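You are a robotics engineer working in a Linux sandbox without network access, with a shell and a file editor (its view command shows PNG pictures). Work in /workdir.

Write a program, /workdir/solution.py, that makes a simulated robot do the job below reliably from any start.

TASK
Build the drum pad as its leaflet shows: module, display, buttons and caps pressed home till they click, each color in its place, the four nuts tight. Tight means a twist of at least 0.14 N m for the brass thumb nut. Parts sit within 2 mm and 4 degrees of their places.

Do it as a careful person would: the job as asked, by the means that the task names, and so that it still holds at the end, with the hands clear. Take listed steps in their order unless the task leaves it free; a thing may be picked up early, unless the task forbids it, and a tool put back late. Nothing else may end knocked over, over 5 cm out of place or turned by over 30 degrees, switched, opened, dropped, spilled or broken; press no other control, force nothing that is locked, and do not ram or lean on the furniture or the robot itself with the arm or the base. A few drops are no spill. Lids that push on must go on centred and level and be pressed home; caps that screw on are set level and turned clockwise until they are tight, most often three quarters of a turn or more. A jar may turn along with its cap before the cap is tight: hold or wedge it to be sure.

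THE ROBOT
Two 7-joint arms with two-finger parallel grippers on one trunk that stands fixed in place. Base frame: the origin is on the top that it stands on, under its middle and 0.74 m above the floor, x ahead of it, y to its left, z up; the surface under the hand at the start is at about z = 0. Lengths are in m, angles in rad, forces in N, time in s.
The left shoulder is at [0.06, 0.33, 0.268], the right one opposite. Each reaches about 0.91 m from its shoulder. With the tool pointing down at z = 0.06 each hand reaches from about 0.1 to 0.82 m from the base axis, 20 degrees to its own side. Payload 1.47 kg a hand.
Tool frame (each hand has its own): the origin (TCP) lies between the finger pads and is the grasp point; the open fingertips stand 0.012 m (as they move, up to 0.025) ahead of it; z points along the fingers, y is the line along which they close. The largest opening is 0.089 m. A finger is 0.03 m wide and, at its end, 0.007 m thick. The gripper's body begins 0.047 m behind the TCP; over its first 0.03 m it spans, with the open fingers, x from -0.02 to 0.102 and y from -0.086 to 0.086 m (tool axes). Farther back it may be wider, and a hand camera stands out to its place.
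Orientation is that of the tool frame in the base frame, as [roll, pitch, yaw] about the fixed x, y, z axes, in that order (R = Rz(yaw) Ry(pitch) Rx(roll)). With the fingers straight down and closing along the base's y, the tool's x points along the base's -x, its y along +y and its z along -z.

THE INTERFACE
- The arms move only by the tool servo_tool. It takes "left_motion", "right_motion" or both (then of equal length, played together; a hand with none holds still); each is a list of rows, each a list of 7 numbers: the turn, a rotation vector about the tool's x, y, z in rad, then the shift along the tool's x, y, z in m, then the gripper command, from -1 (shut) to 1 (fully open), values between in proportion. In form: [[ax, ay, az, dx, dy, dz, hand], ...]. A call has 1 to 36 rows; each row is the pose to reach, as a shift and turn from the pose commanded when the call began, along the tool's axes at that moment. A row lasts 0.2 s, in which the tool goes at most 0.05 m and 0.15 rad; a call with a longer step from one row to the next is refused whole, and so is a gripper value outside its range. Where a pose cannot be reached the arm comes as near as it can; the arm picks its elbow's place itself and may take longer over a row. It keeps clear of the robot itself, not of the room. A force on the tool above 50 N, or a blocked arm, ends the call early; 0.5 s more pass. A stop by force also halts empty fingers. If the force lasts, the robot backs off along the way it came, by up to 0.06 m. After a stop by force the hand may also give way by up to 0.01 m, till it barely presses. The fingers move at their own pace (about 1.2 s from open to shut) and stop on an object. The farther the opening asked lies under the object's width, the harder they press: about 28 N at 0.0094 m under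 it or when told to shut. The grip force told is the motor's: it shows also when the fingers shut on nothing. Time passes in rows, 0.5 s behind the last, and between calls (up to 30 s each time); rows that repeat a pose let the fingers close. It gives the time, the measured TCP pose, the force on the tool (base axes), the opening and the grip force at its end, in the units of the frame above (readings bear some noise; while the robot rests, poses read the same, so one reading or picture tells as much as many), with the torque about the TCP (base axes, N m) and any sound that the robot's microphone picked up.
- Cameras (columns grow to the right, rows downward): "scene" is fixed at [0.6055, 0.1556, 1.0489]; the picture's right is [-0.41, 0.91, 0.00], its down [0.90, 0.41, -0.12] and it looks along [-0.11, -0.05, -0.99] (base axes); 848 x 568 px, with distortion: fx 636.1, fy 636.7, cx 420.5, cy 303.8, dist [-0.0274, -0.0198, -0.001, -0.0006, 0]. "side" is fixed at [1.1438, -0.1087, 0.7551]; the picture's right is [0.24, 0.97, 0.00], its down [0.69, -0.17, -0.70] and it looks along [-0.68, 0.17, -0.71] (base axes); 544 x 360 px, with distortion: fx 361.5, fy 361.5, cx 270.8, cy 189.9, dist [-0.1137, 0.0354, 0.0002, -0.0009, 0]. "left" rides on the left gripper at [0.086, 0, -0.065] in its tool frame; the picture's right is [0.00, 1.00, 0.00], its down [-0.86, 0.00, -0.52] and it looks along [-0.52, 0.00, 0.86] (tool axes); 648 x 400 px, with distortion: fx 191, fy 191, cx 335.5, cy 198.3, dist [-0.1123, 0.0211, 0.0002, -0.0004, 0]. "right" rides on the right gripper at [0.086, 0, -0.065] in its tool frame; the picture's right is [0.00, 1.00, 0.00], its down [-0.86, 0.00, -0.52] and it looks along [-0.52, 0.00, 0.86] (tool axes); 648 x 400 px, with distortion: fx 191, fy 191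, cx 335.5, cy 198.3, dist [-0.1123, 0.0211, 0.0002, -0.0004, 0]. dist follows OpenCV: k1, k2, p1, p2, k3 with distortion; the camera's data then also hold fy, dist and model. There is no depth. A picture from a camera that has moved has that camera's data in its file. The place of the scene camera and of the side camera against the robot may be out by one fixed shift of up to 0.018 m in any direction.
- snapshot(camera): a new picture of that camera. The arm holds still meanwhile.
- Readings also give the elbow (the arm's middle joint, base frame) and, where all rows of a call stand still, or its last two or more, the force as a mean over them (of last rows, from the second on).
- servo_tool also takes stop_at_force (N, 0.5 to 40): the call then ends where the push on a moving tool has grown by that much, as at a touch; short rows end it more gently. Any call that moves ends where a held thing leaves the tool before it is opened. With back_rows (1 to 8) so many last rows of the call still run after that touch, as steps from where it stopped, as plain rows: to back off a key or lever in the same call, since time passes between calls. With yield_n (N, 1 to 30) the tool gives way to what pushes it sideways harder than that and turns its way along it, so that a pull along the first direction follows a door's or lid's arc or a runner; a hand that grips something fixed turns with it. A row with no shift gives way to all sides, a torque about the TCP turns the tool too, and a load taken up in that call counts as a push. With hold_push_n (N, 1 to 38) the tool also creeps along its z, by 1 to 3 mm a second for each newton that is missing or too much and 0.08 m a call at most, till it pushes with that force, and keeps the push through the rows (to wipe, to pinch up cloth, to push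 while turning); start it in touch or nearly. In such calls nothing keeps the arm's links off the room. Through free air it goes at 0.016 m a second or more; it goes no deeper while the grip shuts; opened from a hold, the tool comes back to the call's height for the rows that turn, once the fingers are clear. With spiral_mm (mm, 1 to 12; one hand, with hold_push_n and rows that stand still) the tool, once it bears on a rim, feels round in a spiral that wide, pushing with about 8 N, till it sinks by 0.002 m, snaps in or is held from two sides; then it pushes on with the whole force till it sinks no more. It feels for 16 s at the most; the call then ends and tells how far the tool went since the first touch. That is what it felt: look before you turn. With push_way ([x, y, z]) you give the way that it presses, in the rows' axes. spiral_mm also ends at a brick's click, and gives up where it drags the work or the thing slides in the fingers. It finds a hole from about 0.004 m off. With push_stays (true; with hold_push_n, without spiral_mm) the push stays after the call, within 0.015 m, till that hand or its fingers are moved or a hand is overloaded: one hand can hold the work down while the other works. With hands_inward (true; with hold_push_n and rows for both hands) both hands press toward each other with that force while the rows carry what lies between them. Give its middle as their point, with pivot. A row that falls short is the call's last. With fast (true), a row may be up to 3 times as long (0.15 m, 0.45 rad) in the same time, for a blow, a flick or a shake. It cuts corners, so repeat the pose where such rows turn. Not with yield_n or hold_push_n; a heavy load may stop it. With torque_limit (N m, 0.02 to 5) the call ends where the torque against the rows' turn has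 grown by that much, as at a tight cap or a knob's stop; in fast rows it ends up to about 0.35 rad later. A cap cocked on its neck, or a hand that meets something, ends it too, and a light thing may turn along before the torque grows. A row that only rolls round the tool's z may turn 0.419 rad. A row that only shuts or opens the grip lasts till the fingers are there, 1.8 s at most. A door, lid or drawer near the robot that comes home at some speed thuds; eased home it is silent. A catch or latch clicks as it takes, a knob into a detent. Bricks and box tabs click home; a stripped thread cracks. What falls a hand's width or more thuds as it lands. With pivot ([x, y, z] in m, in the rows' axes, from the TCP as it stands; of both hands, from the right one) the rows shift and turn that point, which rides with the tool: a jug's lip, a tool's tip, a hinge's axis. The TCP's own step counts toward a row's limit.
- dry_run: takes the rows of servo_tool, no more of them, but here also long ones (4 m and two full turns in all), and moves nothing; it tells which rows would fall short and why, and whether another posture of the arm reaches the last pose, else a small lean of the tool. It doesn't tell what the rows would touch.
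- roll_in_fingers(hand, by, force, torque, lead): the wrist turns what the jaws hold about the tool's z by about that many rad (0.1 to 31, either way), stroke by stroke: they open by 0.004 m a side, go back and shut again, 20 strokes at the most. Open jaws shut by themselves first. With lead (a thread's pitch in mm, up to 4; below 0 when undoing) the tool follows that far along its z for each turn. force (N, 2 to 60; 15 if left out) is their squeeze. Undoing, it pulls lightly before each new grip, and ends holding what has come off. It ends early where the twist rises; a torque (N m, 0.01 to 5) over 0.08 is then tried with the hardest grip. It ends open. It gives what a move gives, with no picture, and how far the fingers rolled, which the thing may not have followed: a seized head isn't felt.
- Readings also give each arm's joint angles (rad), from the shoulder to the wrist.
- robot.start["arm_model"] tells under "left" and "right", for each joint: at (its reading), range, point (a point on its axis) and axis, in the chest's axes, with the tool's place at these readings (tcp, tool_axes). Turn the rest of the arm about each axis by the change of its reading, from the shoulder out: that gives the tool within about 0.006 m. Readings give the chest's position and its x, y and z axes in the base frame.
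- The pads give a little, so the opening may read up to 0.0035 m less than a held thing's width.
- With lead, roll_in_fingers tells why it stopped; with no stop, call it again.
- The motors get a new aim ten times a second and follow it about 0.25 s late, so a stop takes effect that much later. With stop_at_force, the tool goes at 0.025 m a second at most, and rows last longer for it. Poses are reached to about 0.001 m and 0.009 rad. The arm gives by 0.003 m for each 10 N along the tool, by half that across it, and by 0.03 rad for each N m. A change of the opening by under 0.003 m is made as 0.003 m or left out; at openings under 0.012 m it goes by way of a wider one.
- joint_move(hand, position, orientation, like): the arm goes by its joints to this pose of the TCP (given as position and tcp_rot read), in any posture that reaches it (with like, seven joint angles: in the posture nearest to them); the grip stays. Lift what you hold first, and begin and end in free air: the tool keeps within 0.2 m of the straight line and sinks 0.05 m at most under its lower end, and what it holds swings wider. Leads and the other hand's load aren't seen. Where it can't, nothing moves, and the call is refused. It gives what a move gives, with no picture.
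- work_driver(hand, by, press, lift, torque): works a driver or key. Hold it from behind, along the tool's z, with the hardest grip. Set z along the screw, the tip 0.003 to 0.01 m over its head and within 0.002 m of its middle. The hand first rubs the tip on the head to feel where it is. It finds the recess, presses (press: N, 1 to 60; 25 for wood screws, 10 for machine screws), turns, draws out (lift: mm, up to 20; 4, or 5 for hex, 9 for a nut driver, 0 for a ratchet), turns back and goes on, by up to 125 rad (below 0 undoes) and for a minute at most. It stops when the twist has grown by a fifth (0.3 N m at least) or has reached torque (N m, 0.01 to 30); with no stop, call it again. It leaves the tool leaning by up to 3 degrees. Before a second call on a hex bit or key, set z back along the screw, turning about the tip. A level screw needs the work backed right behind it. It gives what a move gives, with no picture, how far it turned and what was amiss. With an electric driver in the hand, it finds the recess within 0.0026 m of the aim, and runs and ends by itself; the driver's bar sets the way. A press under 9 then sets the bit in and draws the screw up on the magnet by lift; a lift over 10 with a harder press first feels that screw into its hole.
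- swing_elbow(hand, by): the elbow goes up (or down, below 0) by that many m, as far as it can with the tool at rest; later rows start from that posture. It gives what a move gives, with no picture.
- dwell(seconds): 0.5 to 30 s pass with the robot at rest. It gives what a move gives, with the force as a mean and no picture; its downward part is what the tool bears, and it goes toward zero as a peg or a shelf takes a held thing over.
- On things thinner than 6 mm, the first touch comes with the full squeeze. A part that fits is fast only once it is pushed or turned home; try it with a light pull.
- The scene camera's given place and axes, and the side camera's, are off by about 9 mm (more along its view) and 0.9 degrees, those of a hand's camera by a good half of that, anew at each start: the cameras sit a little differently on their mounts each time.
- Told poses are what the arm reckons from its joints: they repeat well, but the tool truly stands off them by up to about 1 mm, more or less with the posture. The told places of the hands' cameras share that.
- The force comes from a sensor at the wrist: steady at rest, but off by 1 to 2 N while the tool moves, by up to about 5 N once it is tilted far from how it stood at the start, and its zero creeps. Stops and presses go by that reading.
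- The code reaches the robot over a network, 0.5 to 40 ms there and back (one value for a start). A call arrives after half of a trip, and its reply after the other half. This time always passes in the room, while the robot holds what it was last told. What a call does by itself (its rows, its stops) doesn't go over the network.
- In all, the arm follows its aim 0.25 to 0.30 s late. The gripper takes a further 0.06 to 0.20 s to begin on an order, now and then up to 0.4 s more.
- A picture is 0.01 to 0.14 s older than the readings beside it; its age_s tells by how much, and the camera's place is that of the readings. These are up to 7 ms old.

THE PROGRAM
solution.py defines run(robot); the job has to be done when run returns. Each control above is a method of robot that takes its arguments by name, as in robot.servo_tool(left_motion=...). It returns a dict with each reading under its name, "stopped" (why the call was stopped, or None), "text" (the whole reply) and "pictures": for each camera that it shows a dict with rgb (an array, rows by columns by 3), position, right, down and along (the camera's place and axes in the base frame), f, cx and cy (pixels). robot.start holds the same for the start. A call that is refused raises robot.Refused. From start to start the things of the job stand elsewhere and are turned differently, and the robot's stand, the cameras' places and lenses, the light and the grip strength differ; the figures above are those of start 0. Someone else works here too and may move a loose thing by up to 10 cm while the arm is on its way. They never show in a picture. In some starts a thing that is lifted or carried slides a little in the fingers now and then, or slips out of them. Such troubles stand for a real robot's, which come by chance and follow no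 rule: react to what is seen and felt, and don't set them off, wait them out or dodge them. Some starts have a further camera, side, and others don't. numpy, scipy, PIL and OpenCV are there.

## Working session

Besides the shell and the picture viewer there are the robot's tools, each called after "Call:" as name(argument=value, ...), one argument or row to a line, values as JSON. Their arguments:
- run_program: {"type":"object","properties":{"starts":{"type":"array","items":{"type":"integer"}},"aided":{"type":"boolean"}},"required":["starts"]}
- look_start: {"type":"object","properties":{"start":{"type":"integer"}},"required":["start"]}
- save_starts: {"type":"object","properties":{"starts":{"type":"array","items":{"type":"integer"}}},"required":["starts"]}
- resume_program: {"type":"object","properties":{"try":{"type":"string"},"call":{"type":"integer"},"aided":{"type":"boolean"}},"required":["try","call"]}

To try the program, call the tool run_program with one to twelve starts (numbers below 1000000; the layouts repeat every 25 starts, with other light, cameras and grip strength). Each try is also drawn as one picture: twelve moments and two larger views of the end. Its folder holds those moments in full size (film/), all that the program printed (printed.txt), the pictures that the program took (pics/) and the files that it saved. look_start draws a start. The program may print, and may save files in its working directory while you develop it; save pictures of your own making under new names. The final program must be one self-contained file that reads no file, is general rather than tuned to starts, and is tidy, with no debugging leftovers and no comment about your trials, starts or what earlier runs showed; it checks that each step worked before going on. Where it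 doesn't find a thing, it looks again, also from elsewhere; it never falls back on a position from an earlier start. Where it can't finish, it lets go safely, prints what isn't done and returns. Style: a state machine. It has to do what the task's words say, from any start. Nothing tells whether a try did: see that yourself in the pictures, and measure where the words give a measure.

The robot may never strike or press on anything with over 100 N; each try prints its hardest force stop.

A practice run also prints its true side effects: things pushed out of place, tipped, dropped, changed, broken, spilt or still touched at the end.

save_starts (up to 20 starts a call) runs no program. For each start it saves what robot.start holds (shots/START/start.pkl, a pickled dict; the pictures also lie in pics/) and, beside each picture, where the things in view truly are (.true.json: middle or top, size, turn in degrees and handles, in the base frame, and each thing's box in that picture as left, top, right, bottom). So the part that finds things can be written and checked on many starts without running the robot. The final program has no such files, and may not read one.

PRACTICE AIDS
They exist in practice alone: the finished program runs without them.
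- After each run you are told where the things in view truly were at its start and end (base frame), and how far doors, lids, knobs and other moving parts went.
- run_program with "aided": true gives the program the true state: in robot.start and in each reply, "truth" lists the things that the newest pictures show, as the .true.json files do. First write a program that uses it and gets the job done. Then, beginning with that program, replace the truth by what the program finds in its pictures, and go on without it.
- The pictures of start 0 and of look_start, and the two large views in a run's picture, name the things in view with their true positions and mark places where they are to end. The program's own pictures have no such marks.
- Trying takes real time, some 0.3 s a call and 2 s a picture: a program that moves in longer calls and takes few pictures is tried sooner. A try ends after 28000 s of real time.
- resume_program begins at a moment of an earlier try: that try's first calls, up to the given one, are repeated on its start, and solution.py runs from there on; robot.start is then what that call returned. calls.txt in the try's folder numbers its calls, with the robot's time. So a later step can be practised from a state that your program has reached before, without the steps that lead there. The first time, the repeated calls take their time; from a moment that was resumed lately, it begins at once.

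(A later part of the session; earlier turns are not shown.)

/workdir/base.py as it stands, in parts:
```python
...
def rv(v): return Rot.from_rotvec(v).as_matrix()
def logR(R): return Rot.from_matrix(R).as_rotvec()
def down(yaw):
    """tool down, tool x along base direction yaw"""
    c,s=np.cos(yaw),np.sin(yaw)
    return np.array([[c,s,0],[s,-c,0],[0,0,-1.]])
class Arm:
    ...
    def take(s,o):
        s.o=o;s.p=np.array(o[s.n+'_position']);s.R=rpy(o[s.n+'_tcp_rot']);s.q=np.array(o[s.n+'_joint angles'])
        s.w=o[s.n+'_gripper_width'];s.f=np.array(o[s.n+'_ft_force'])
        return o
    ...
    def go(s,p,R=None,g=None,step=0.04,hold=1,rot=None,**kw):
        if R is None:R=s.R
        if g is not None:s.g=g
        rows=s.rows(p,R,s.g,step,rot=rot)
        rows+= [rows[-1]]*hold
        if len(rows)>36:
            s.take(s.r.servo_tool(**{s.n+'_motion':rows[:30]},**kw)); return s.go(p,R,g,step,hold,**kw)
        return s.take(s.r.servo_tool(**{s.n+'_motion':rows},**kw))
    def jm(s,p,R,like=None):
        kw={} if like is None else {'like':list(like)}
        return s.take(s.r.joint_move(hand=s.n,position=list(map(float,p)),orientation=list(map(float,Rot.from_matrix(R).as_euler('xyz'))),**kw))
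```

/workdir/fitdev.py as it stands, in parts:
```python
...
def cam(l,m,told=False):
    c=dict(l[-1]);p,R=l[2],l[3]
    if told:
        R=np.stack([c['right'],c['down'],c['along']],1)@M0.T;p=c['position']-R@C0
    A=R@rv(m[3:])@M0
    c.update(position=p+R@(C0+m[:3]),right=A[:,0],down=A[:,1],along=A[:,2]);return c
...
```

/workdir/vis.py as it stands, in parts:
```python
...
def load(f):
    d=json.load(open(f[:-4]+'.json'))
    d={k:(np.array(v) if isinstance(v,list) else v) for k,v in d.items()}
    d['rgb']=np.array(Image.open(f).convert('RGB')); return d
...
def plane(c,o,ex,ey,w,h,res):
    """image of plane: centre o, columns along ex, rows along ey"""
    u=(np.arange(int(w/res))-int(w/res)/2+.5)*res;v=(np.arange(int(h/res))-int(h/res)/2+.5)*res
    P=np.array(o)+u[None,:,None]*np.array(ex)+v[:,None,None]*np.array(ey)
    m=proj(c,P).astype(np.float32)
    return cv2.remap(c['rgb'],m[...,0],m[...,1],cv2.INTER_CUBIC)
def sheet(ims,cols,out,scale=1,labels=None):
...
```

View /workdir/v/a.png

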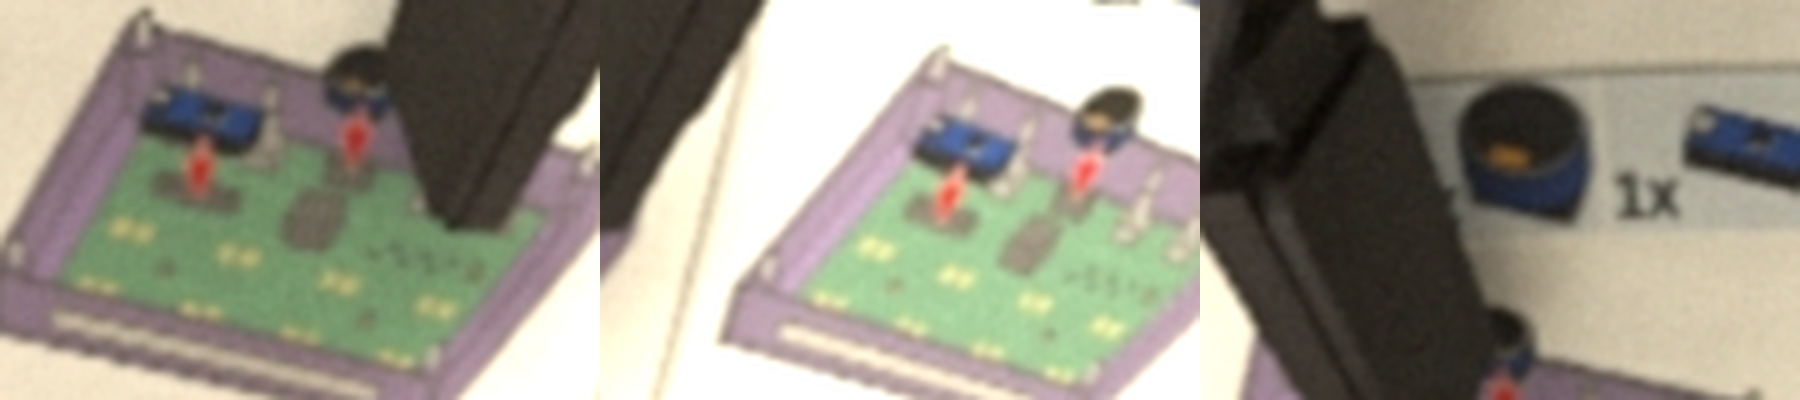

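```bash
cd /workdir
cat >> base.py <<'E'
OUT=open('out.txt','w')
def log(*a):
    print(*[np.round(x,4) if isinstance(x,np.ndarray) else x for x in a],file=OUT,flush=True)
def extra(o):
    return {k:v for k,v in o.items() if not k.startswith(('left_','right_','chest','left joints','right joints')) and k not in('text','pictures','truth','clock') and v is not None}
def tipz(w): return float(np.interp(w,[0,.022,.045,.067,.089],[.0245,.0248,.023,.019,.012]))
def G(w): return float(np.clip(w/0.089*2-1,-1,1))
def grip(A,w):
    A.g=G(w);return A.take(A.r.servo_tool(**{A.n+'_motion':[[0,0,0,0,0,0,A.g]]}))
def fine(A,p,R,n=3):
    for _ in range(n):
        A.go(p,R,hold=1)
        if np.linalg.norm(A.p-p)<0.0002 and np.linalg.norm(logR(A.R.T@R))<0.0015:break
def rep(A,t):
    o=A.o;log(t,A.p,np.round(logR(A.R@down(np.arctan2(A.R[1,0],A.R[0,0])).T),3),'yaw',round(np.degrees(np.arctan2(A.R[1,0],A.R[0,0])),2),'w',A.w,'F',A.f,o[A.n+'_ft_torque'],extra(o))
def tru(robot,name,cam='side'):
    o=robot.snapshot(camera=cam);T=o['truth'];T=T['things'] if isinstance(T,dict) else T
    for t in T:
        if name in t['name']: log('  truth',t['name'],t['centre'],t['yaw'],t['tilt'],t['foot_top_z'])
E
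cat > e1.py <<'E'
def run(robot):
    L=Arm(robot,'left');R=Arm(robot,'right')
    K=lambda u,v,z:np.array([.4853-v,-.0097+u,z])
    R.jm([0.45,-0.35,0.25],down(0.3))
    L.jm([0.45,0.3,0.25],down(0))
    # motion precision
    t=np.array([0.5,0.27,0.15])
    for k in range(4):
        L.go(t,down(0));rep(L,'go')
    for d in (0.0002,0.0005,0.001,-0.0002,-0.0005):
        L.take(robot.servo_tool(left_motion=[[0,0,0.002,d,0,0,1]]*2));rep(L,'step %g'%d)
    L.take(robot.dwell(seconds=1));rep(L,'dwell')
    # tips
    for w in (0.0,0.02,0.03,0.045,0.06):
        L.go([0.62,0.13,0.06],down(0));grip(L,w)
        L.go([0.62,0.13,0.04]);L.go([0.62,0.13,0.025],step=0.001,stop_at_force=3);rep(L,'touch %g'%w)
        L.take(robot.dwell(seconds=0.5));rep(L,'  rest')
    L.go([0.62,0.13,0.12]);grip(L,0.034)
    c=np.array([.4484-.019,.2751,0.028+tipz(0.02)])
    L.go(c+[0,0,0.06],down(0));fine(L,c,down(0));grip(L,0);rep(L,'chip')
    L.go(c+[0,0,0.06],step=0.01);rep(L,'lifted');robot.snapshot(camera='left');tru(robot,'board')
    t=K(0,.019,c[2]+0.06);L.go(t,down(0));fine(L,t+[0,0,-0.045],down(0));robot.snapshot(camera='left');rep(L,'over')
    L.go(t+[0,0,-0.07],step=0.002,stop_at_force=5);rep(L,'down')
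    grip(L,0.032);L.go(L.p+[0,0,0.06]);robot.snapshot(camera='left');tru(robot,'board')
    # display
    grip(L,0.044);c=np.array([.653,.244,0.018+tipz(0.03)]);Y=down(np.radians(-5))
    L.go(c+[0,0,0.08],Y);fine(L,c,Y);grip(L,0);rep(L,'disp');L.go(c+[0,0,0.08]);robot.snapshot(camera='left');tru(robot,'display')
    # module
    grip(R,0.034);c=np.array([.592,-.224,0.013+tipz(0.02)]);Y=down(np.radians(166-180))
    R.go(c+[0,0,0.08],Y);fine(R,c,Y);grip(R,0);rep(R,'mod');R.go(c+[0,0,0.08]);robot.snapshot(camera='right');tru(robot,'module')
    Y=down(0);t=K(0,.052,0.075);L.go(t+[0,0,0.04],Y);fine(L,t,Y);robot.snapshot(camera='left')
    L.go(t-[0,0,0.03],step=0.001,stop_at_force=4);rep(L,'disp touch');tru(robot,'display')
    for f in (8,8,8,8,8):
        L.go(L.p-[0,0,0.012],step=0.0005,stop_at_force=f);rep(L,'disp push')
        if 'click' in L.o['text']:break
    tru(robot,'display');grip(L,0.038);L.go(L.p+[0,0,0.04]);robot.snapshot(camera='left');tru(robot,'display')
    L.go([0.35,0.4,0.25])
    Y=down(-np.pi/2);t=K(-.054,.019,0.072);R.go(t+[0,0,0.04],Y);fine(R,t,Y);robot.snapshot(camera='right')
    R.go(t-[0,0,0.03],step=0.001,stop_at_force=4);rep(R,'mod touch');tru(robot,'module')
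    for f in (8,8,8,8,8):
        R.go(R.p-[0,0,0.012],step=0.0005,stop_at_force=f);rep(R,'mod push')
        if 'click' in R.o['text']:break
    tru(robot,'module');grip(R,0.027);R.go(R.p+[0,0,0.05]);robot.snapshot(camera='right');tru(robot,'module')
E
cat base.py e1.py > solution.py
```

```text
(no output)
```

Call:
run_program(
  starts=[1],
  aided=true,
)

```text
start 1: the program ran to its end; ended at 139 s after 110 calls; force stops 0; side effects: none; picture: runs/007_start1/film.png
truly, at the start (base frame, m): encoder board middle [0.448, 0.275, 0.045], turned 90.0 degrees; face plate middle [0.465, -0.31, 0.025], turned 90.0 degrees; controller module middle [0.592, -0.224, 0.016], turned 166.0 degrees; round display middle [0.653, 0.244, 0.019], turned 85.0 degrees; brass thumb nut middle [0.564, -0.149, 0.016], turned -66.0 degrees; brass thumb nut middle [0.597, -0.03, 0.016], turned -107.0 degrees; brass thumb nut middle [0.616, 0.046, 0.016], turned -165.0 degrees; brass thumb nut middle [0.607, -0.087, 0.016], turned -76.0 degrees; arcade button middle [0.685, 0.043, 0.018], turned 24.0 degrees; arcade button middle [0.645, 0.305, 0.028], turned 90.0 degrees; arcade button middle [0.58, 0.365, 0.028], turned 90.0 degrees; arcade button middle [0.573, 0.23, 0.022], turned -174.0 degrees; arcade button middle [0.635, 0.359, 0.023], turned 132.0 degrees; arcade button middle [0.58, 0.305, 0.028], turned 90.0 degrees; arcade button middle [0.69, -0.014, 0.017], turned 18.0 degrees; arcade button middle [0.502, 0.157, 0.023], turned 88.0 degrees
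truly, at the end (base frame, m): encoder board middle [0.485, -0.011, 0.045], turned 90.0 degrees; face plate middle [0.465, -0.31, 0.025], turned 90.0 degrees; controller module middle [0.466, -0.065, 0.039], turned 90.0 degrees; round display middle [0.433, -0.011, 0.042], turned 90.0 degrees; brass thumb nut middle [0.564, -0.149, 0.016], turned -66.0 degrees; brass thumb nut middle [0.597, -0.03, 0.016], turned -107.0 degrees; brass thumb nut middle [0.616, 0.046, 0.016], turned -165.0 degrees; brass thumb nut middle [0.607, -0.087, 0.016], turned -76.0 degrees; arcade button middle [0.686, 0.041, 0.018], turned 4.0 degrees; arcade button middle [0.645, 0.305, 0.028], turned 90.0 degrees; arcade button middle [0.58, 0.365, 0.028], turned 90.0 degrees; arcade button middle [0.573, 0.229, 0.023], turned -174.0 degrees; arcade button middle [0.635, 0.359, 0.023], turned 132.0 degrees; arcade button middle [0.58, 0.305, 0.028], turned 90.0 degrees; arcade button middle [0.689, -0.015, 0.017], turned 8.0 degrees; arcade button middle [0.502, 0.157, 0.023], turned 88.0 degrees
```

```bash
cd /workdir; cat runs/007_start1/out.txt; tail -3 runs/007_start1/calls.txt
```

```text
go [0.5    0.2701 0.15  ] [-0.001  0.004  0.   ] yaw -0.29 w 0.0887 F [ 0.  -0.2 -0.1] [0.02, 0.0, 0.01] {}
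go [0.4998 0.27   0.1499] [-0.002 -0.002 -0.   ] yaw 0.11 w 0.0887 F [ 0.1  0.4 -0.1] [-0.06, 0.02, 0.0] {}
go [0.4999 0.27   0.1499] [-0.002 -0.002 -0.   ] yaw 0.0 w 0.0887 F [ 0.1  0.3 -0.1] [-0.04, 0.02, 0.0] {}
go [0.4999 0.27   0.1499] [-0.002 -0.002 -0.   ] yaw 0.0 w 0.0887 F [ 0.   0.3 -0.2] [-0.05, 0.0, 0.01] {}
step 0.0002 [0.4999 0.27   0.1499] [-0.002 -0.002 -0.   ] yaw 0.0 w 0.0887 F [ 0.1 -0.1  0. ] [0.02, 0.01, 0.01] {}
step 0.0005 [0.501  0.2698 0.1498] [-0.002 -0.002 -0.   ] yaw 0.0 w 0.0887 F [ 0.2  0.  -0.1] [0.0, 0.02, 0.01] {}
step 0.001 [0.5019 0.2695 0.1498] [-0.002 -0.002 -0.   ] yaw -0.52 w 0.0887 F [ 0.3  0.2 -0.1] [-0.04, 0.03, 0.01] {}
step -0.0002 [0.5019 0.2695 0.1498] [-0.002 -0.002 -0.   ] yaw -0.52 w 0.0887 F [ 0.1  0.1 -0.1] [-0.03, 0.01, 0.0] {}
step -0.0005 [0.5006 0.27   0.1498] [-0.002 -0.002 -0.   ] yaw -0.52 w 0.0887 F [0.6 0.4 0. ] [-0.07, 0.08, 0.0] {}
dwell [0.5006 0.2699 0.1498] [-0.002 -0.002 -0.   ] yaw -0.52 w 0.0887 F [0.6 0.5 0. ] [-0.08, 0.08, 0.0] {}
touch 0 [0.6201 0.1299 0.0334] [ 0.004  0.002 -0.   ] yaw 0.11 w 0.0 F [-0.4  0.   0.4] [0.02, -0.02, 0.0] {'stopped': "stopped in row 10 (left hand): the force on the tool changed by as much as was asked; the commanded pose now lies on the row's line, as far along as the tool got", 'stopped in row 10 (left hand)': "the force on the tool changed by as much as was asked; the commanded pose now lies on the row's line, as far along as the tool got"}
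  rest [0.6201 0.1299 0.0334] [ 0.004  0.002 -0.   ] yaw 0.11 w 0.0 F [-0.4  0.   0.2] [0.02, -0.03, 0.01] {}
touch 0.02 [0.62   0.1301 0.0344] [ 0.004  0.002 -0.   ] yaw -0.52 w 0.0201 F [0.1 0.  0.5] [0.01, 0.03, 0.0] {'stopped': "stopped in row 8 (left hand): the force on the tool changed by as much as was asked; the commanded pose now lies on the row's line, as far along as the tool got", 'stopped in row 8 (left hand)': "the force on the tool changed by as much as was asked; the commanded pose now lies on the row's line, as far along as the tool got"}
  rest [0.62   0.1301 0.0344] [ 0.004  0.002 -0.   ] yaw -0.4 w 0.0201 F [ 0.2 -0.1  0.1] [0.02, 0.04, 0.0] {}
touch 0.03 [0.6201 0.1305 0.0341] [-0.006  0.003  0.   ] yaw 0.11 w 0.0299 F [ 0.   0.  -0.1] [0.0, 0.02, 0.0] {'stopped': "stopped in row 9 (left hand): the force on the tool changed by as much as was asked; the commanded pose now lies on the row's line, as far along as the tool got", 'stopped in row 9 (left hand)': "the force on the tool changed by as much as was asked; the commanded pose now lies on the row's line, as far along as the tool got"}
  rest [0.6202 0.1305 0.0341] [-0.006  0.003  0.   ] yaw 0.11 w 0.0299 F [ 0.2 -0.1 -0.1] [0.03, 0.02, 0.0] {}
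touch 0.045 [0.6203 0.1297 0.0325] [ 0.004 -0.004  0.   ] yaw 0.11 w 0.0449 F [0.5 0.1 0.6] [0.01, 0.09, 0.0] {'stopped': "stopped in row 10 (left hand): the force on the tool changed by as much as was asked; the commanded pose now lies on the row's line, as far along as the tool got", 'stopped in row 10 (left hand)': "the force on the tool changed by as much as was asked; the commanded pose now lies on the row's line, as far along as the tool got"}
  rest [0.6203 0.1297 0.0325] [ 0.004 -0.004  0.   ] yaw 0.11 w 0.0449 F [0.3 0.1 0.1] [0.02, 0.05, 0.0] {}
touch 0.06 [0.6204 0.1306 0.03  ] [-0.002  0.002  0.   ] yaw 0.11 w 0.06 F [0.2 0.1 0.7] [0.04, 0.09, 0.02] {'stopped': "stopped in row 13 (left hand): the force on the tool changed by as much as was asked; the commanded pose now lies on the row's line, as far along as the tool got", 'stopped in row 13 (left hand)': "the force on the tool changed by as much as was asked; the commanded pose now lies on the row's line, as far along as the tool got"}
  rest [0.6204 0.1305 0.0301] [-0.004  0.002  0.   ] yaw 0.11 w 0.06 F [0.2 0.2 0.3] [0.06, 0.05, 0.01] {}
chip [0.429 0.275 0.053] [ 0.004 -0.002  0.   ] yaw 0.11 w 0.0201 F [ 0.2 -0.6  0. ] [0.03, 0.01, 0.01] {}
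lifted [0.4292 0.2757 0.1131] [ 0.004 -0.002  0.   ] yaw 0.11 w 0.0201 F [ 0.2 -0.2 -0.9] [0.03, 0.04, 0.0] {}
  truth encoder board [0.448, 0.276, 0.105] 90.0 0 [0.083, 0.127]
over [ 0.4663 -0.0099  0.0678] [-0.001  0.     0.   ] yaw 0.0 w 0.0201 F [ 0.1 -0.1 -1.3] [0.04, 0.01, 0.01] {}
down [ 0.466  -0.0102  0.0533] [ 0.002  0.002 -0.   ] yaw 0.0 w 0.0201 F [ 0.  -0.5 -1. ] [0.04, -0.03, 0.0] {'stopped': "stopped in row 10 (left hand): the force on the tool changed by as much as was asked; the commanded pose now lies on the row's line, as far along as the tool got", 'stopped in row 10 (left hand)': "the force on the tool changed by as much as was asked; the commanded pose now lies on the row's line, as far along as the tool got"}
  truth encoder board [0.485, -0.01, 0.045] 90.0 0 [0.023, 0.067]
disp [0.653  0.2439 0.0425] [-0.003  0.001  0.   ] yaw -4.81 w 0.0299 F [ 0.  -0.4  0. ] [0.06, 0.01, 0.0] {}
  truth round display [0.653, 0.244, 0.099] 85.0 0 [0.089, 0.109]
mod [ 0.5911 -0.2248  0.038 ] [ 0.001 -0.     0.   ] yaw -14.04 w 0.0201 F [ 0.3  0.1 -0.1] [-0.03, 0.06, 0.0] {}
  truth controller module [0.593, -0.224, 0.097] 166.0 0 [0.09, 0.104]
disp touch [ 0.4334 -0.0096  0.0708] [-0.004 -0.    -0.   ] yaw 0.17 w 0.0299 F [ 0.1 -0.9 -0.3] [0.1, 0.04, 0.0] {'stopped': "stopped in row 7 (left hand): the force on the tool changed by as much as was asked; the commanded pose now lies on the row's line, as far along as the tool got", 'stopped in row 7 (left hand)': "the force on the tool changed by as much as was asked; the commanded pose now lies on the row's line, as far along as the tool got"}
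  truth round display [0.434, -0.009, 0.047] 90.0 0 [0.037, 0.057]
disp push [ 0.4333 -0.0099  0.0651] [-0.004 -0.    -0.   ] yaw 0.17 w 0.0299 F [-0.4 -0.8  0.4] [0.12, -0.04, 0.01] {'stopped': "stopped in row 19 (left hand): the force on the tool changed by as much as was asked; the commanded pose now lies on the row's line, as far along as the tool got", 'stopped in row 19 (left hand)': "the force on the tool changed by as much as was asked; the commanded pose now lies on the row's line, as far along as the tool got"}
disp push [ 0.4333 -0.0102  0.0651] [-0.004 -0.    -0.   ] yaw 0.17 w 0.0299 F [-0.1 -0.6  0.7] [0.09, 0.02, 0.0] {'stopped': "stopped in row 7 (left hand): the force on the tool changed by as much as was asked; the commanded pose now lies on the row's line, as far along as the tool got", 'stopped in row 7 (left hand)': "the force on the tool changed by as much as was asked; the commanded pose now lies on the row's line, as far along as the tool got"}
disp push [ 0.4333 -0.0102  0.0651] [-0.004 -0.    -0.   ] yaw 0.17 w 0.0299 F [ 0.2 -0.4  0.5] [0.06, 0.05, 0.01] {'stopped': "stopped in row 7 (left hand): the force on the tool changed by as much as was asked; the commanded pose now lies on the row's line, as far along as the tool got", 'stopped in row 7 (left hand)': "the force on the tool changed by as much as was asked; the commanded pose now lies on the row's line, as far along as the tool got"}
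disp push [ 0.4333 -0.0102  0.0651] [-0.004 -0.    -0.   ] yaw 0.17 w 0.0299 F [ 0.  -0.1  0.6] [0.02, 0.04, 0.0] {'stopped': "stopped in row 9 (left hand): the force on the tool changed by as much as was asked; the commanded pose now lies on the row's line, as far along as the tool got", 'stopped in row 9 (left hand)': "the force on the tool changed by as much as was asked; the commanded pose now lies on the row's line, as far along as the tool got"}
disp push [ 0.4333 -0.0102  0.0651] [-0.004 -0.    -0.   ] yaw 0.17 w 0.0299 F [-0.3  0.2  0.4] [-0.03, -0.01, 0.0] {'stopped': "stopped in row 7 (left hand): the force on the tool changed by as much as was asked; the commanded pose now lies on the row's line, as far along as the tool got", 'stopped in row 7 (left hand)': "the force on the tool changed by as much as was asked; the commanded pose now lies on the row's line, as far along as the tool got"}
  truth round display [0.434, -0.01, 0.042] 90.0 0 [0.032, 0.052]
  truth round display [0.434, -0.01, 0.042] 90.0 0 [0.032, 0.052]
mod touch [ 0.4663 -0.0631  0.0604] [0.002 0.008 0.   ] yaw -89.67 w 0.0201 F [ 0.1  0.2 -1. ] [0.0, 0.03, 0.01] {'stopped': "stopped in row 15 (right hand): the force on the tool changed by as much as was asked; the commanded pose now lies on the row's line, as far along as the tool got", 'stopped in row 15 (right hand)': "the force on the tool changed by as much as was asked; the commanded pose now lies on the row's line, as far along as the tool got"}
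  truth controller module [0.466, -0.065, 0.039] 90.0 0 [0.032, 0.046]
mod push [ 0.4667 -0.0631  0.0601] [0.002 0.008 0.   ] yaw -89.67 w 0.0201 F [0.1 0.  0.3] [0.0, 0.03, 0.02] {'stopped': "stopped in row 11 (right hand): the force on the tool changed by as much as was asked; the commanded pose now lies on the row's line, as far along as the tool got", 'stopped in row 11 (right hand)': "the force on the tool changed by as much as was asked; the commanded pose now lies on the row's line, as far along as the tool got"}
mod push [ 0.4668 -0.0631  0.0601] [0.002 0.008 0.   ] yaw -89.67 w 0.0201 F [0.  0.  0.5] [-0.01, 0.04, 0.02] {'stopped': "stopped in row 9 (right hand): the force on the tool changed by as much as was asked; the commanded pose now lies on the row's line, as far along as the tool got", 'stopped in row 9 (right hand)': "the force on the tool changed by as much as was asked; the commanded pose now lies on the row's line, as far along as the tool got"}
mod push [ 0.4668 -0.0631  0.06  ] [0.002 0.008 0.   ] yaw -89.67 w 0.0201 F [ 0.1 -0.1  0.4] [0.04, 0.04, 0.02] {'stopped': "stopped in row 9 (right hand): the force on the tool changed by as much as was asked; the commanded pose now lies on the row's line, as far along as the tool got", 'stopped in row 9 (right hand)': "the force on the tool changed by as much as was asked; the commanded pose now lies on the row's line, as far along as the tool got"}
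mod push [ 0.4668 -0.0631  0.06  ] [0.002 0.008 0.   ] yaw -89.67 w 0.0201 F [0.  0.1 0.3] [0.0, 0.04, 0.0] {'stopped': "stopped in row 9 (right hand): the force on the tool changed by as much as was asked; the commanded pose now lies on the row's line, as far along as the tool got", 'stopped in row 9 (right hand)': "the force on the tool changed by as much as was asked; the commanded pose now lies on the row's line, as far along as the tool got"}
mod push [ 0.4668 -0.0631  0.06  ] [0.002 0.008 0.   ] yaw -89.67 w 0.0201 F [0.1 0.  0.4] [0.01, 0.04, -0.01] {'stopped': "stopped in row 9 (right hand): the force on the tool changed by as much as was asked; the commanded pose now lies on the row's line, as far along as the tool got", 'stopped in row 9 (right hand)': "the force on the tool changed by as much as was asked; the commanded pose now lies on the row's line, as far along as the tool got"}
  truth controller module [0.466, -0.065, 0.039] 90.0 0 [0.031, 0.046]
  truth controller module [0.466, -0.065, 0.039] 90.0 0 [0.031, 0.046]
108 139.1 s servo_tool
109 139.2 s snapshot
110 139.2 s snapshot
```

```bash
cd /workdir
python3 - <<'E'
s=open('/workdir/base.py').read()
s=s.replace("""    return {k:v for k,v in o.items() if not k.startswith(('left_','right_','chest','left joints','right joints')) and""","""    return {k[:30]:str(v)[:(45 if k=='stopped' and 'as much as was asked' in v else 400)] for k,v in o.items() if not k.startswith(('left_','right_','chest','left joints','right joints','stopped in')) and""")
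s=s.replace("[.0245,.0248,.023,.019,.012]","[.0244,.0254,.0235,.0195,.0125]").replace("log(t,A.p,","log(t,o['clock'],A.p,")
open('/workdir/base.py','w').write(s)
E
cat > e1.py <<'E'
def run(robot):
    L=Arm(robot,'left');R=Arm(robot,'right');R.g=G(0.027)
    K=lambda u,v,z:np.array([.4853-v,-.0097+u,z])
    grip(R,0)
    for name,t,Y in(('module',K(-.054,.019,0.076),down(0)),('display',K(0,.052,0.082),down(0))):
        R.go(t+[0,0,0.03],Y);R.go(t,Y)
        for f in (12,20,30,40):
            R.go(R.p-[0,0,0.025],step=0.002,stop_at_force=f);rep(R,name+' push %d'%f)
        tru(robot,name)
        R.go(t+[0,0,0.03],Y)
    P=lambda u,v,z:np.array([.4654-v,-.3096+u,z])
    Y=down(np.pi/2+0)
    Y=down(0)
    # closing must run along v (base x): tool y along base x -> yaw +-90
    Y=down(np.pi/2)
    grip(R,0.036)
    c=P(0,.052+0.003+0.018,0.0222+tipz(0.036))
    R.go(c+[0,0,0.08],Y);fine(R,c+[0,0,0.008],Y);robot.snapshot(camera='right');rep(R,'over')
    R.go(c,Y,step=0.002,stop_at_force=3);rep(R,'in')
    c2=P(0,.0705,c[2]);R.go(c2,Y)
    grip(R,0);rep(R,'gripped');tru(robot,'plate')
    R.go(c2+[0,0,0.06],Y,step=0.006);rep(R,'lifted');robot.snapshot(camera='right');tru(robot,'plate')
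    R.take(robot.dwell(seconds=3));tru(robot,'plate')
    t=K(0,.0705,c[2]+0.055);R.go(t,Y,step=0.02);rep(R,'over case');robot.snapshot(camera='right');tru(robot,'plate')
E
cat base.py e1.py > solution.py
```

```text
(no output)
```

Call:
resume_program(
  try="007_start1",
  call=110,
  aided=true,
)

```text
start 1: the program ran to its end; ended at 187 s after 35 calls; force stops 0; side effects: none; picture: runs/008_start1/film.png
truly, at the start (base frame, m): encoder board middle [0.448, 0.275, 0.045], turned 90.0 degrees; face plate middle [0.465, -0.31, 0.025], turned 90.0 degrees; controller module middle [0.592, -0.224, 0.016], turned 166.0 degrees; round display middle [0.653, 0.244, 0.019], turned 85.0 degrees; brass thumb nut middle [0.564, -0.149, 0.016], turned -66.0 degrees; brass thumb nut middle [0.597, -0.03, 0.016], turned -107.0 degrees; brass thumb nut middle [0.616, 0.046, 0.016], turned -165.0 degrees; brass thumb nut middle [0.607, -0.087, 0.016], turned -76.0 degrees; arcade button middle [0.685, 0.043, 0.018], turned 24.0 degrees; arcade button middle [0.645, 0.305, 0.028], turned 90.0 degrees; arcade button middle [0.58, 0.365, 0.028], turned 90.0 degrees; arcade button middle [0.573, 0.23, 0.022], turned -174.0 degrees; arcade button middle [0.635, 0.359, 0.023], turned 132.0 degrees; arcade button middle [0.58, 0.305, 0.028], turned 90.0 degrees; arcade button middle [0.69, -0.014, 0.017], turned 18.0 degrees; arcade button middle [0.502, 0.157, 0.023], turned 88.0 degrees
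truly, at the end (base frame, m): encoder board middle [0.486, -0.01, 0.045], turned 90.0 degrees; face plate middle [0.47, -0.309, 0.025], turned 90.0 degrees; controller module middle [0.467, -0.063, 0.036], turned 90.0 degrees; round display middle [0.434, -0.01, 0.041], turned 90.0 degrees; brass thumb nut middle [0.564, -0.149, 0.016], turned -66.0 degrees; brass thumb nut middle [0.597, -0.03, 0.016], turned -107.0 degrees; brass thumb nut middle [0.616, 0.046, 0.016], turned -165.0 degrees; brass thumb nut middle [0.607, -0.087, 0.016], turned -76.0 degrees; arcade button middle [0.686, 0.041, 0.018], turned 5.0 degrees; arcade button middle [0.645, 0.305, 0.028], turned 90.0 degrees; arcade button middle [0.58, 0.365, 0.028], turned 90.0 degrees; arcade button middle [0.573, 0.23, 0.023], turned -174.0 degrees; arcade button middle [0.635, 0.359, 0.023], turned 132.0 degrees; arcade button middle [0.58, 0.305, 0.028], turned 90.0 degrees; arcade button middle [0.69, -0.015, 0.017], turned 8.0 degrees; arcade button middle [0.502, 0.157, 0.023], turned 88.0 degrees
```

```bash
cd /workdir; cat runs/008*/out.txt; tail -1 runs/008*/calls.txt
```

```text
module push 12 146.9 [ 0.467  -0.0636  0.0664] [-0.004 -0.002 -0.   ] yaw -0.06 w 0.0 F [ 0.1 -0.2  0.6] [-0.02, 0.0, 0.0] {'stopped': 'stopped in row 9 (right hand): the force on t'}
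module push 20 148.8 [ 0.4664 -0.0624  0.0656] [-0.004 -0.002 -0.   ] yaw 0.0 w 0.0 F [-0.5 -0.6  2.1] [-0.01, 0.06, 0.0] {'stopped': 'stopped in row 7 (right hand): the force on t'}
module push 30 151.0 [ 0.4662 -0.0628  0.0655] [-0.002 -0.002 -0.   ] yaw 0.0 w 0.0 F [-0.5  0.5  2.2] [0.03, 0.05, 0.0] {'stopped': 'stopped in row 8 (right hand): the force on t'}
module push 40 153.5 [ 0.4665 -0.0637  0.0654] [-0.004 -0.002 -0.   ] yaw -0.11 w 0.0 F [-1.1 -1.1  3.9] [-0.04, 0.05, 0.0] {'stopped': 'stopped in row 10 (right hand): the force on '}
  truth controller module [0.467, -0.064, 0.035] 90.0 9 [0.025, 0.046]
display push 12 158.8 [ 0.4343 -0.0094  0.0768] [ 0.007  0.003 -0.   ] yaw -0.29 w 0.0 F [ 0.1 -0.1  1.7] [-0.04, 0.03, 0.01] {'stopped': 'stopped in row 8 (right hand): the force on t'}
display push 20 160.7 [ 0.4337 -0.0096  0.0757] [ 0.009  0.004 -0.   ] yaw -0.23 w 0.0 F [-0.2  0.6  1.8] [0.0, 0.02, 0.0] {'stopped': 'stopped in row 7 (right hand): the force on t', 'heard': 'snap'}
display push 30 162.9 [ 0.434  -0.0098  0.0757] [ 0.007  0.002 -0.   ] yaw -0.29 w 0.0 F [-0.5 -0.2  3.3] [-0.03, 0.0, 0.0] {'stopped': 'stopped in row 9 (right hand): the force on t'}
display push 40 165.5 [ 0.434  -0.0095  0.0757] [ 0.002 -0.002  0.   ] yaw -0.29 w 0.0 F [-0.5 -1.2  4. ] [-0.03, 0.07, -0.01] {'stopped': 'stopped in row 11 (right hand): the force on '}
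  truth round display [0.434, -0.01, 0.041] 90.0 0 [0.031, 0.051]
over 173.9 [ 0.3925 -0.309   0.055 ] [-0.002  0.    -0.   ] yaw 90.01 w 0.036 F [ 0.2 -0.1  0. ] [0.02, 0.02, 0.0] {}
in 175.7 [ 0.3925 -0.3098  0.0463] [-0.  0. -0.] yaw 90.01 w 0.036 F [ 0.  -0.1 -0.1] [0.01, -0.01, 0.01] {}
gripped 177.9 [ 0.3947 -0.3103  0.0461] [0.    0.002 0.   ] yaw 89.9 w 0.0133 F [-0.5  0.2  0. ] [-0.05, 0.02, -0.01] {}
  truth face plate [0.47, -0.31, 0.025] 90.0 0 [0.023, 0.027]
lifted 179.2 [ 0.395  -0.3096  0.0715] [-0.    -0.002  0.   ] yaw 89.9 w 0.0 F [0.2 0.4 0. ] [-0.07, 0.02, 0.0] {'stopped': 'stopped in row 5 (right hand): the held thing left the tool; the commanded pose is now the measured one'}
  truth face plate [0.47, -0.309, 0.025] 90.0 0 [0.023, 0.027]
  truth face plate [0.47, -0.309, 0.025] 90.0 0 [0.023, 0.027]
over case 186.7 [ 0.4145 -0.0101  0.101 ] [ 0.  0. -0.] yaw 89.9 w 0.0 F [ 0.   0.1 -0.1] [-0.02, -0.01, 0.0] {}
  truth face plate [0.47, -0.309, 0.025] 90.0 0 [0.023, 0.027]
145 186.7 s snapshot
```

```bash
cd /workdir
cat > e1.py <<'E'
def run(robot):
    L=Arm(robot,'left');R=Arm(robot,'right');R.g=G(0.027)
    K=lambda u,v,z:np.array([.4856-v,-.0099+u,z])
    Y=down(-np.pi/2);t=K(-.054,.019,0.0604)
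    R.go(t+[0,0,0.02],Y);R.go(t,Y);grip(R,0);R.go(t+[0,0,0.012],Y);rep(R,'up');tru(robot,'module')
    R.go(t+[0.0,0,0.004],Y)
    R.take(robot.servo_tool(right_motion=[[0,0,0,0,0,0,-1]]*3,hold_push_n=30,spiral_mm=3));rep(R,'spiral');log(R.o['text'][:300]);tru(robot,'module')
    grip(R,0.027);R.go(t+[0,0,0.04]);grip(R,0)
    t=K(0,.052,0.082);R.go(t+[0,0,0.02],down(0));R.go(t);R.go(R.p-[0,0,0.025],step=0.002,stop_at_force=30);rep(R,'disp');R.go(t+[0,0,0.05])
    P=lambda u,v,z:np.array([.4654-v,-.3096+u,z])
    a=np.radians(25);Y=down(0)@rv([0,a,0]);log(Y)
    grip(R,0.033)
    corner=np.array([-0.015,0,tipz(0.028)])
    c=P(0,-.0045-0.008,0.0215)-Y@corner
    c=P(0,-.004,0.0228)-Y@corner
    R.go(c+[0,0,0.08],Y);fine(R,c+[0,0,0.008],Y);robot.snapshot(camera='right');rep(R,'over')
    R.go(c-[0,0,.002],Y,step=0.002,stop_at_force=3);rep(R,'in');log('corner',R.p+R.R@corner)
    R.go(R.p+[0,0,0.0005],Y)
    grip(R,0);rep(R,'gripped');tru(robot,'plate');c=R.p.copy()
    R.go(c+[0,0,0.06],Y,step=0.006);rep(R,'lifted');robot.snapshot(camera='right');tru(robot,'plate')
    R.take(robot.dwell(seconds=3));rep(R,'dwell');tru(robot,'plate')
    t=c+K(0,0,0)-P(0,0,0)+[0,0,0.06];R.go(t,Y,step=0.02);rep(R,'over case');robot.snapshot(camera='right');tru(robot,'plate')
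E
cat base.py e1.py > solution.py
```

```text
(no output)
```

Call:
resume_program(
  try="007_start1",
  call=110,
  aided=true,
)

```text
start 1: the program ran to its end; ended at 184 s after 33 calls; force stops 0; side effects: pad plate is still touched; picture: runs/009_start1/film.png
truly, at the start (base frame, m): encoder board middle [0.448, 0.275, 0.045], turned 90.0 degrees; face plate middle [0.465, -0.31, 0.025], turned 90.0 degrees; controller module middle [0.592, -0.224, 0.016], turned 166.0 degrees; round display middle [0.653, 0.244, 0.019], turned 85.0 degrees; brass thumb nut middle [0.564, -0.149, 0.016], turned -66.0 degrees; brass thumb nut middle [0.597, -0.03, 0.016], turned -107.0 degrees; brass thumb nut middle [0.616, 0.046, 0.016], turned -165.0 degrees; brass thumb nut middle [0.607, -0.087, 0.016], turned -76.0 degrees; arcade button middle [0.685, 0.043, 0.018], turned 24.0 degrees; arcade button middle [0.645, 0.305, 0.028], turned 90.0 degrees; arcade button middle [0.58, 0.365, 0.028], turned 90.0 degrees; arcade button middle [0.573, 0.23, 0.022], turned -174.0 degrees; arcade button middle [0.635, 0.359, 0.023], turned 132.0 degrees; arcade button middle [0.58, 0.305, 0.028], turned 90.0 degrees; arcade button middle [0.69, -0.014, 0.017], turned 18.0 degrees; arcade button middle [0.502, 0.157, 0.023], turned 88.0 degrees
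truly, at the end (base frame, m): encoder board middle [0.485, -0.011, 0.045], turned 90.0 degrees; face plate middle [0.486, -0.01, 0.086], turned 90.0 degrees; controller module middle [0.466, -0.065, 0.032], turned 90.0 degrees; round display middle [0.433, -0.011, 0.041], turned 90.0 degrees; brass thumb nut middle [0.564, -0.149, 0.016], turned -66.0 degrees; brass thumb nut middle [0.597, -0.03, 0.016], turned -107.0 degrees; brass thumb nut middle [0.616, 0.046, 0.016], turned -165.0 degrees; brass thumb nut middle [0.607, -0.087, 0.016], turned -76.0 degrees; arcade button middle [0.686, 0.041, 0.018], turned 4.0 degrees; arcade button middle [0.645, 0.305, 0.028], turned 90.0 degrees; arcade button middle [0.58, 0.365, 0.028], turned 90.0 degrees; arcade button middle [0.573, 0.229, 0.023], turned -174.0 degrees; arcade button middle [0.635, 0.359, 0.023], turned 132.0 degrees; arcade button middle [0.58, 0.305, 0.028], turned 90.0 degrees; arcade button middle [0.689, -0.015, 0.017], turned 8.0 degrees; arcade button middle [0.502, 0.157, 0.023], turned 88.0 degrees
```

```bash
cd /workdir; cat runs/009*/out.txt; tail -1 runs/009*/calls.txt
```

```text
up 143.3 [ 0.4665 -0.0631  0.071 ] [ 0.002 -0.002 -0.   ] yaw -90.24 w 0.0201 F [ 0.   2.3 -1.3] [0.09, 0.01, 0.01] {}
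  truth controller module [0.466, -0.064, 0.049] 90.0 0 [0.041, 0.056]
spiral 148.8 [ 0.4668 -0.0643  0.0547] [ 0.002 -0.004 -0.   ] yaw -90.13 w 0.0201 F [-0.6 -0.2  0.7] [0.06, 0.03, 0.03] {'stopped': 'stopped in row 3 (right hand): it sank and bears again, or is held from two sides; the commanded pose is now the measured one', 'the right tool went since the ': '[-0.0002, -0.0003, -0.0091]', 'heard': 'snap'}
clock: 148.8
left_position: [0.3505, 0.3999, 0.2508]
left_tcp_rot: [3.138, 0.0, 0.005]
left_ft_force: [0.0, -0.4, -0.3]
left_mean force: [0.06, -0.24, -0.29]
left_ft_torque: [0.06, 0.01, 0.0]
left_gripper_width: 0.0388
left_finger_force: 0.1
left_joint angles: [-0.681, -0.661, 0.36, 2.515, 0.232, 1.
  truth controller module [0.466, -0.065, 0.032] 90.0 0 [0.025, 0.04]
disp 159.6 [ 0.4338 -0.009   0.0756] [-0.004  0.002  0.   ] yaw 0.11 w 0.0 F [-0.5 -0.4  2.7] [-0.07, 0.02, 0.0] {'stopped': 'stopped in row 11 (right hand): the force on ', 'heard': 'snap'}
[[ 0.9063  0.      0.4226]
 [ 0.     -1.      0.    ]
 [ 0.4226  0.     -0.9063]]
over 170.1 [ 0.4727 -0.309   0.0596] [-0.003 -0.436 -0.001] yaw 0.29 w 0.0328 F [0.  0.2 0.1] [-0.01, 0.01, -0.01] {}
in 171.9 [ 0.4727 -0.3097  0.0506] [ 0.004 -0.438  0.001] yaw 0.11 w 0.0328 F [-0.1  0.  -0.3] [0.03, -0.03, 0.01] {}
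corner [ 0.4697 -0.3096  0.0217]
gripped 174.1 [ 0.4726 -0.3096  0.0505] [ 0.    -0.438  0.001] yaw -0.4 w 0.0236 F [ 0.2 -0.1  0. ] [0.01, 0.0, 0.0] {}
  truth face plate [0.465, -0.31, 0.025] 90.0 0 [0.023, 0.027]
lifted 176.9 [ 0.4719 -0.3096  0.1107] [-0.003 -0.436 -0.001] yaw 0.29 w 0.0236 F [ 0.2  0.  -1.3] [0.04, 0.01, 0.0] {}
  truth face plate [0.464, -0.31, 0.085] 91.0 0 [0.082, 0.088]
dwell 180.4 [ 0.472  -0.3095  0.1106] [-0.003 -0.436 -0.001] yaw 0.29 w 0.0236 F [ 0.1  0.  -1.3] [0.04, 0.0, 0.0] {}
  truth face plate [0.464, -0.31, 0.085] 90.0 0 [0.082, 0.088]
over case 184.3 [ 0.4931 -0.0097  0.1111] [ 0.005 -0.436  0.001] yaw -0.11 w 0.0236 F [ 0.1  0.1 -1.4] [0.02, -0.02, 0.0] {}
  truth face plate [0.486, -0.01, 0.086] 90.0 0 [0.084, 0.088]
143 184.4 s snapshot
```

```bash
cd /workdir
cat > t3.py <<'E'
from fitdev import *
L=pickle.load(open('runs/006_start1/log.pkl','rb'));p=pickle.load(open('par1.pkl','rb'))
C=[cam(l,np.array([p[l[1][0]+k] for k in'xyzabc'])) for l in L]
ims=[]
for i in (0,1,2,4,5,26):
    im=plane(C[i],[.66,-.26,.026],[0,1,0],[1,0,0],.3,.15,.0005)
    im[::40,::4]=(255,0,255);im[::4,::40]=(255,0,255)
    ims.append(im)
sheet(ims,3,'v/b.png')
E
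python3 t3.py
```

```text
(no output)
```

View /workdir/v/b.png

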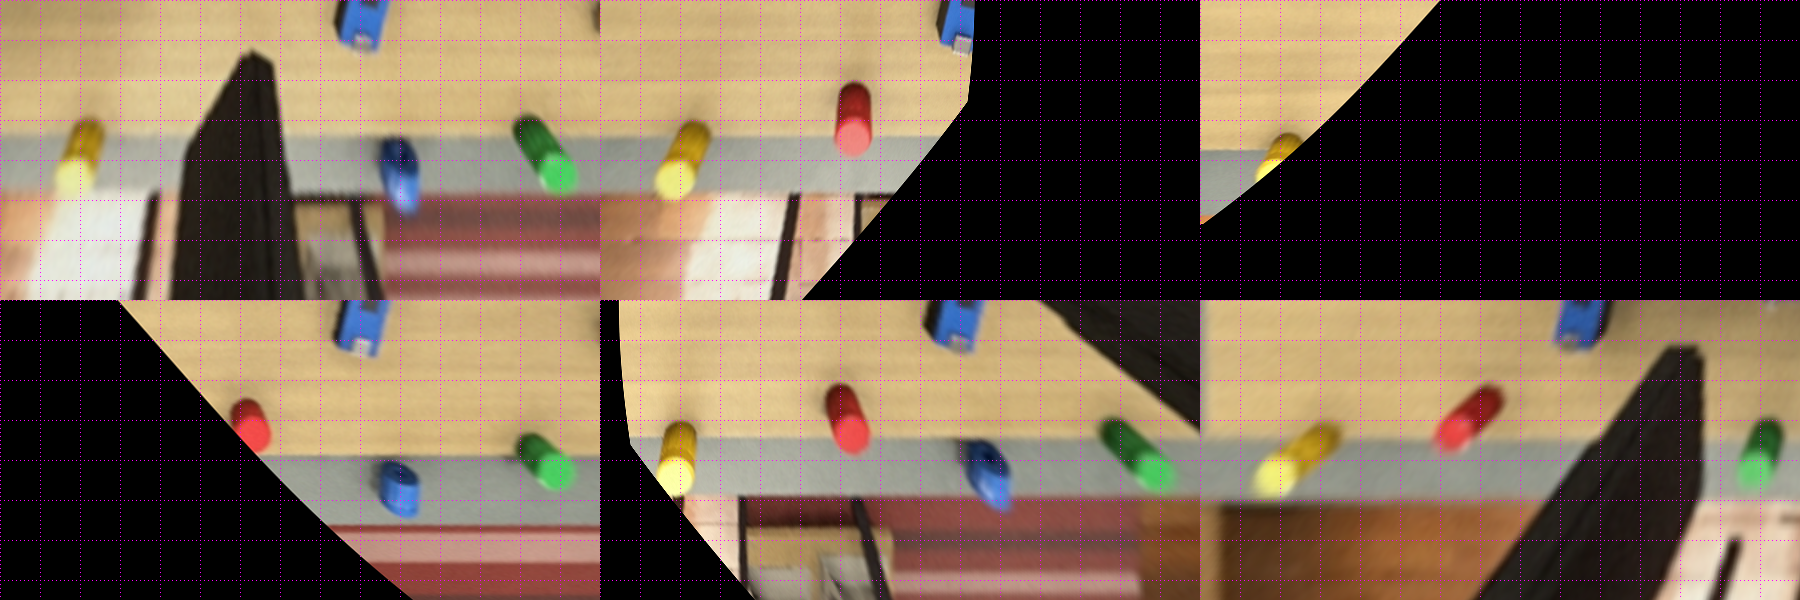

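```bash
cd /workdir; cat > e1.py <<'E'
def run(robot):
    L=Arm(robot,'left');R=Arm(robot,'right');R.g=-1
    K=lambda u,v,z:np.array([.4853-v,-.0099+u,z])
    a=np.radians(25);Y=down(0)@rv([0,a,0])
    t=np.array([.4926,-.0097,0.0505+0.026])
    fine(R,t+[0,0,.02],Y);rep(R,'above')
    R.go(t-[0,0,.003],Y,step=0.002,stop_at_force=4);rep(R,'plate down');tru(robot,'plate')
    grip(R,0.030);R.go(R.p+[0,0,.05]);tru(robot,'plate');robot.snapshot(camera='right')
    # nut
    grip(R,0.034);c=np.array([.597,-.030,0.0125+tipz(0.02)]);Y=down(0)
    R.go(c+[0,0,.07],Y);R.go(c+[-0.02,0,.03],Y);robot.snapshot(camera='right');R.go(c+[0,0,.02],Y);fine(R,c,Y);grip(R,0);rep(R,'nut');R.go(c+[0,0,.07]);robot.snapshot(camera='right');tru(robot,'nut')
    t=K(.1,-.072,c[2]+0.064-0.009);R.go(t+[0,0,.015],Y);fine(R,t+[0,0,.003],Y);robot.snapshot(camera='right')
    R.go(t-[0,0,.012],Y,step=0.002,stop_at_force=3);rep(R,'nut touch');tru(robot,'nut')
    for k in range(4):
        R.take(robot.roll_in_fingers(hand='right',by=20,lead=0.8,torque=0.2));rep(R,'roll');log(R.o['text'][:R.o['text'].find('clock')],R.o['text'][-300:]);tru(robot,'nut')
        if R.o['stopped']:break
    R.g=G(R.w);R.go(R.p+[0,0,.04]);robot.snapshot(camera='right')
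    # cap
    grip(R,0.032);c=np.array([.6525,-.2835,0.016+tipz(0.02)]);Y=down(np.pi/2)
    R.go(c+[0,0,.08],Y);R.go(c+[0,-0.02,.03],Y);robot.snapshot(camera='right');R.go(c+[0,0,.02],Y);fine(R,c,Y);grip(R,0);rep(R,'cap');R.go(c+[0,0,.08]);robot.snapshot(camera='right')
    t=K(-.072,.052,c[2]+0.067-0.009);R.go(t+[0,0,.015],Y);fine(R,t+[0,0,.002],Y);robot.snapshot(camera='right')
    R.take(robot.servo_tool(right_motion=[[0,0,0,0,0,0,-1]]*3,hold_push_n=30,spiral_mm=3));rep(R,'cap spiral')
    grip(R,0.026);R.go(R.p+[0,0,.04]);robot.snapshot(camera='right');R.go([.35,-.4,.25])
    # button
    grip(L,0.042);c=np.array([.58,.305,0.0345+tipz(0.03)]);Y=down(0)
    L.go(c+[0,0,.05],Y);fine(L,c,Y);grip(L,0);rep(L,'button');L.go(c+[0,0,.08]);robot.snapshot(camera='left')
    t=K(-.024,-.05,c[2]+0.053-0.009);L.go(t+[0,0,.03],Y);fine(L,t+[0,0,.003],Y);robot.snapshot(camera='left')
    L.go(t-[0,0,.025],Y,step=0.003,stop_at_force=4);rep(L,'button touch');tru(robot,'button')
    L.take(robot.servo_tool(left_motion=[[0,0,0,0,0,0,-1]]*3,hold_push_n=30,spiral_mm=3));rep(L,'button spiral');tru(robot,'button')
    grip(L,0.036);L.go(L.p+[0,0,.04]);robot.snapshot(camera='left')
E
sed -i "s/        if name in t\['name'\]: log/        if name in t['name'] and (t['centre'][2]>0.04 or name not in('nut','button')): log/" base.py
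cat base.py e1.py > solution.py
```

```text
(no output)
```

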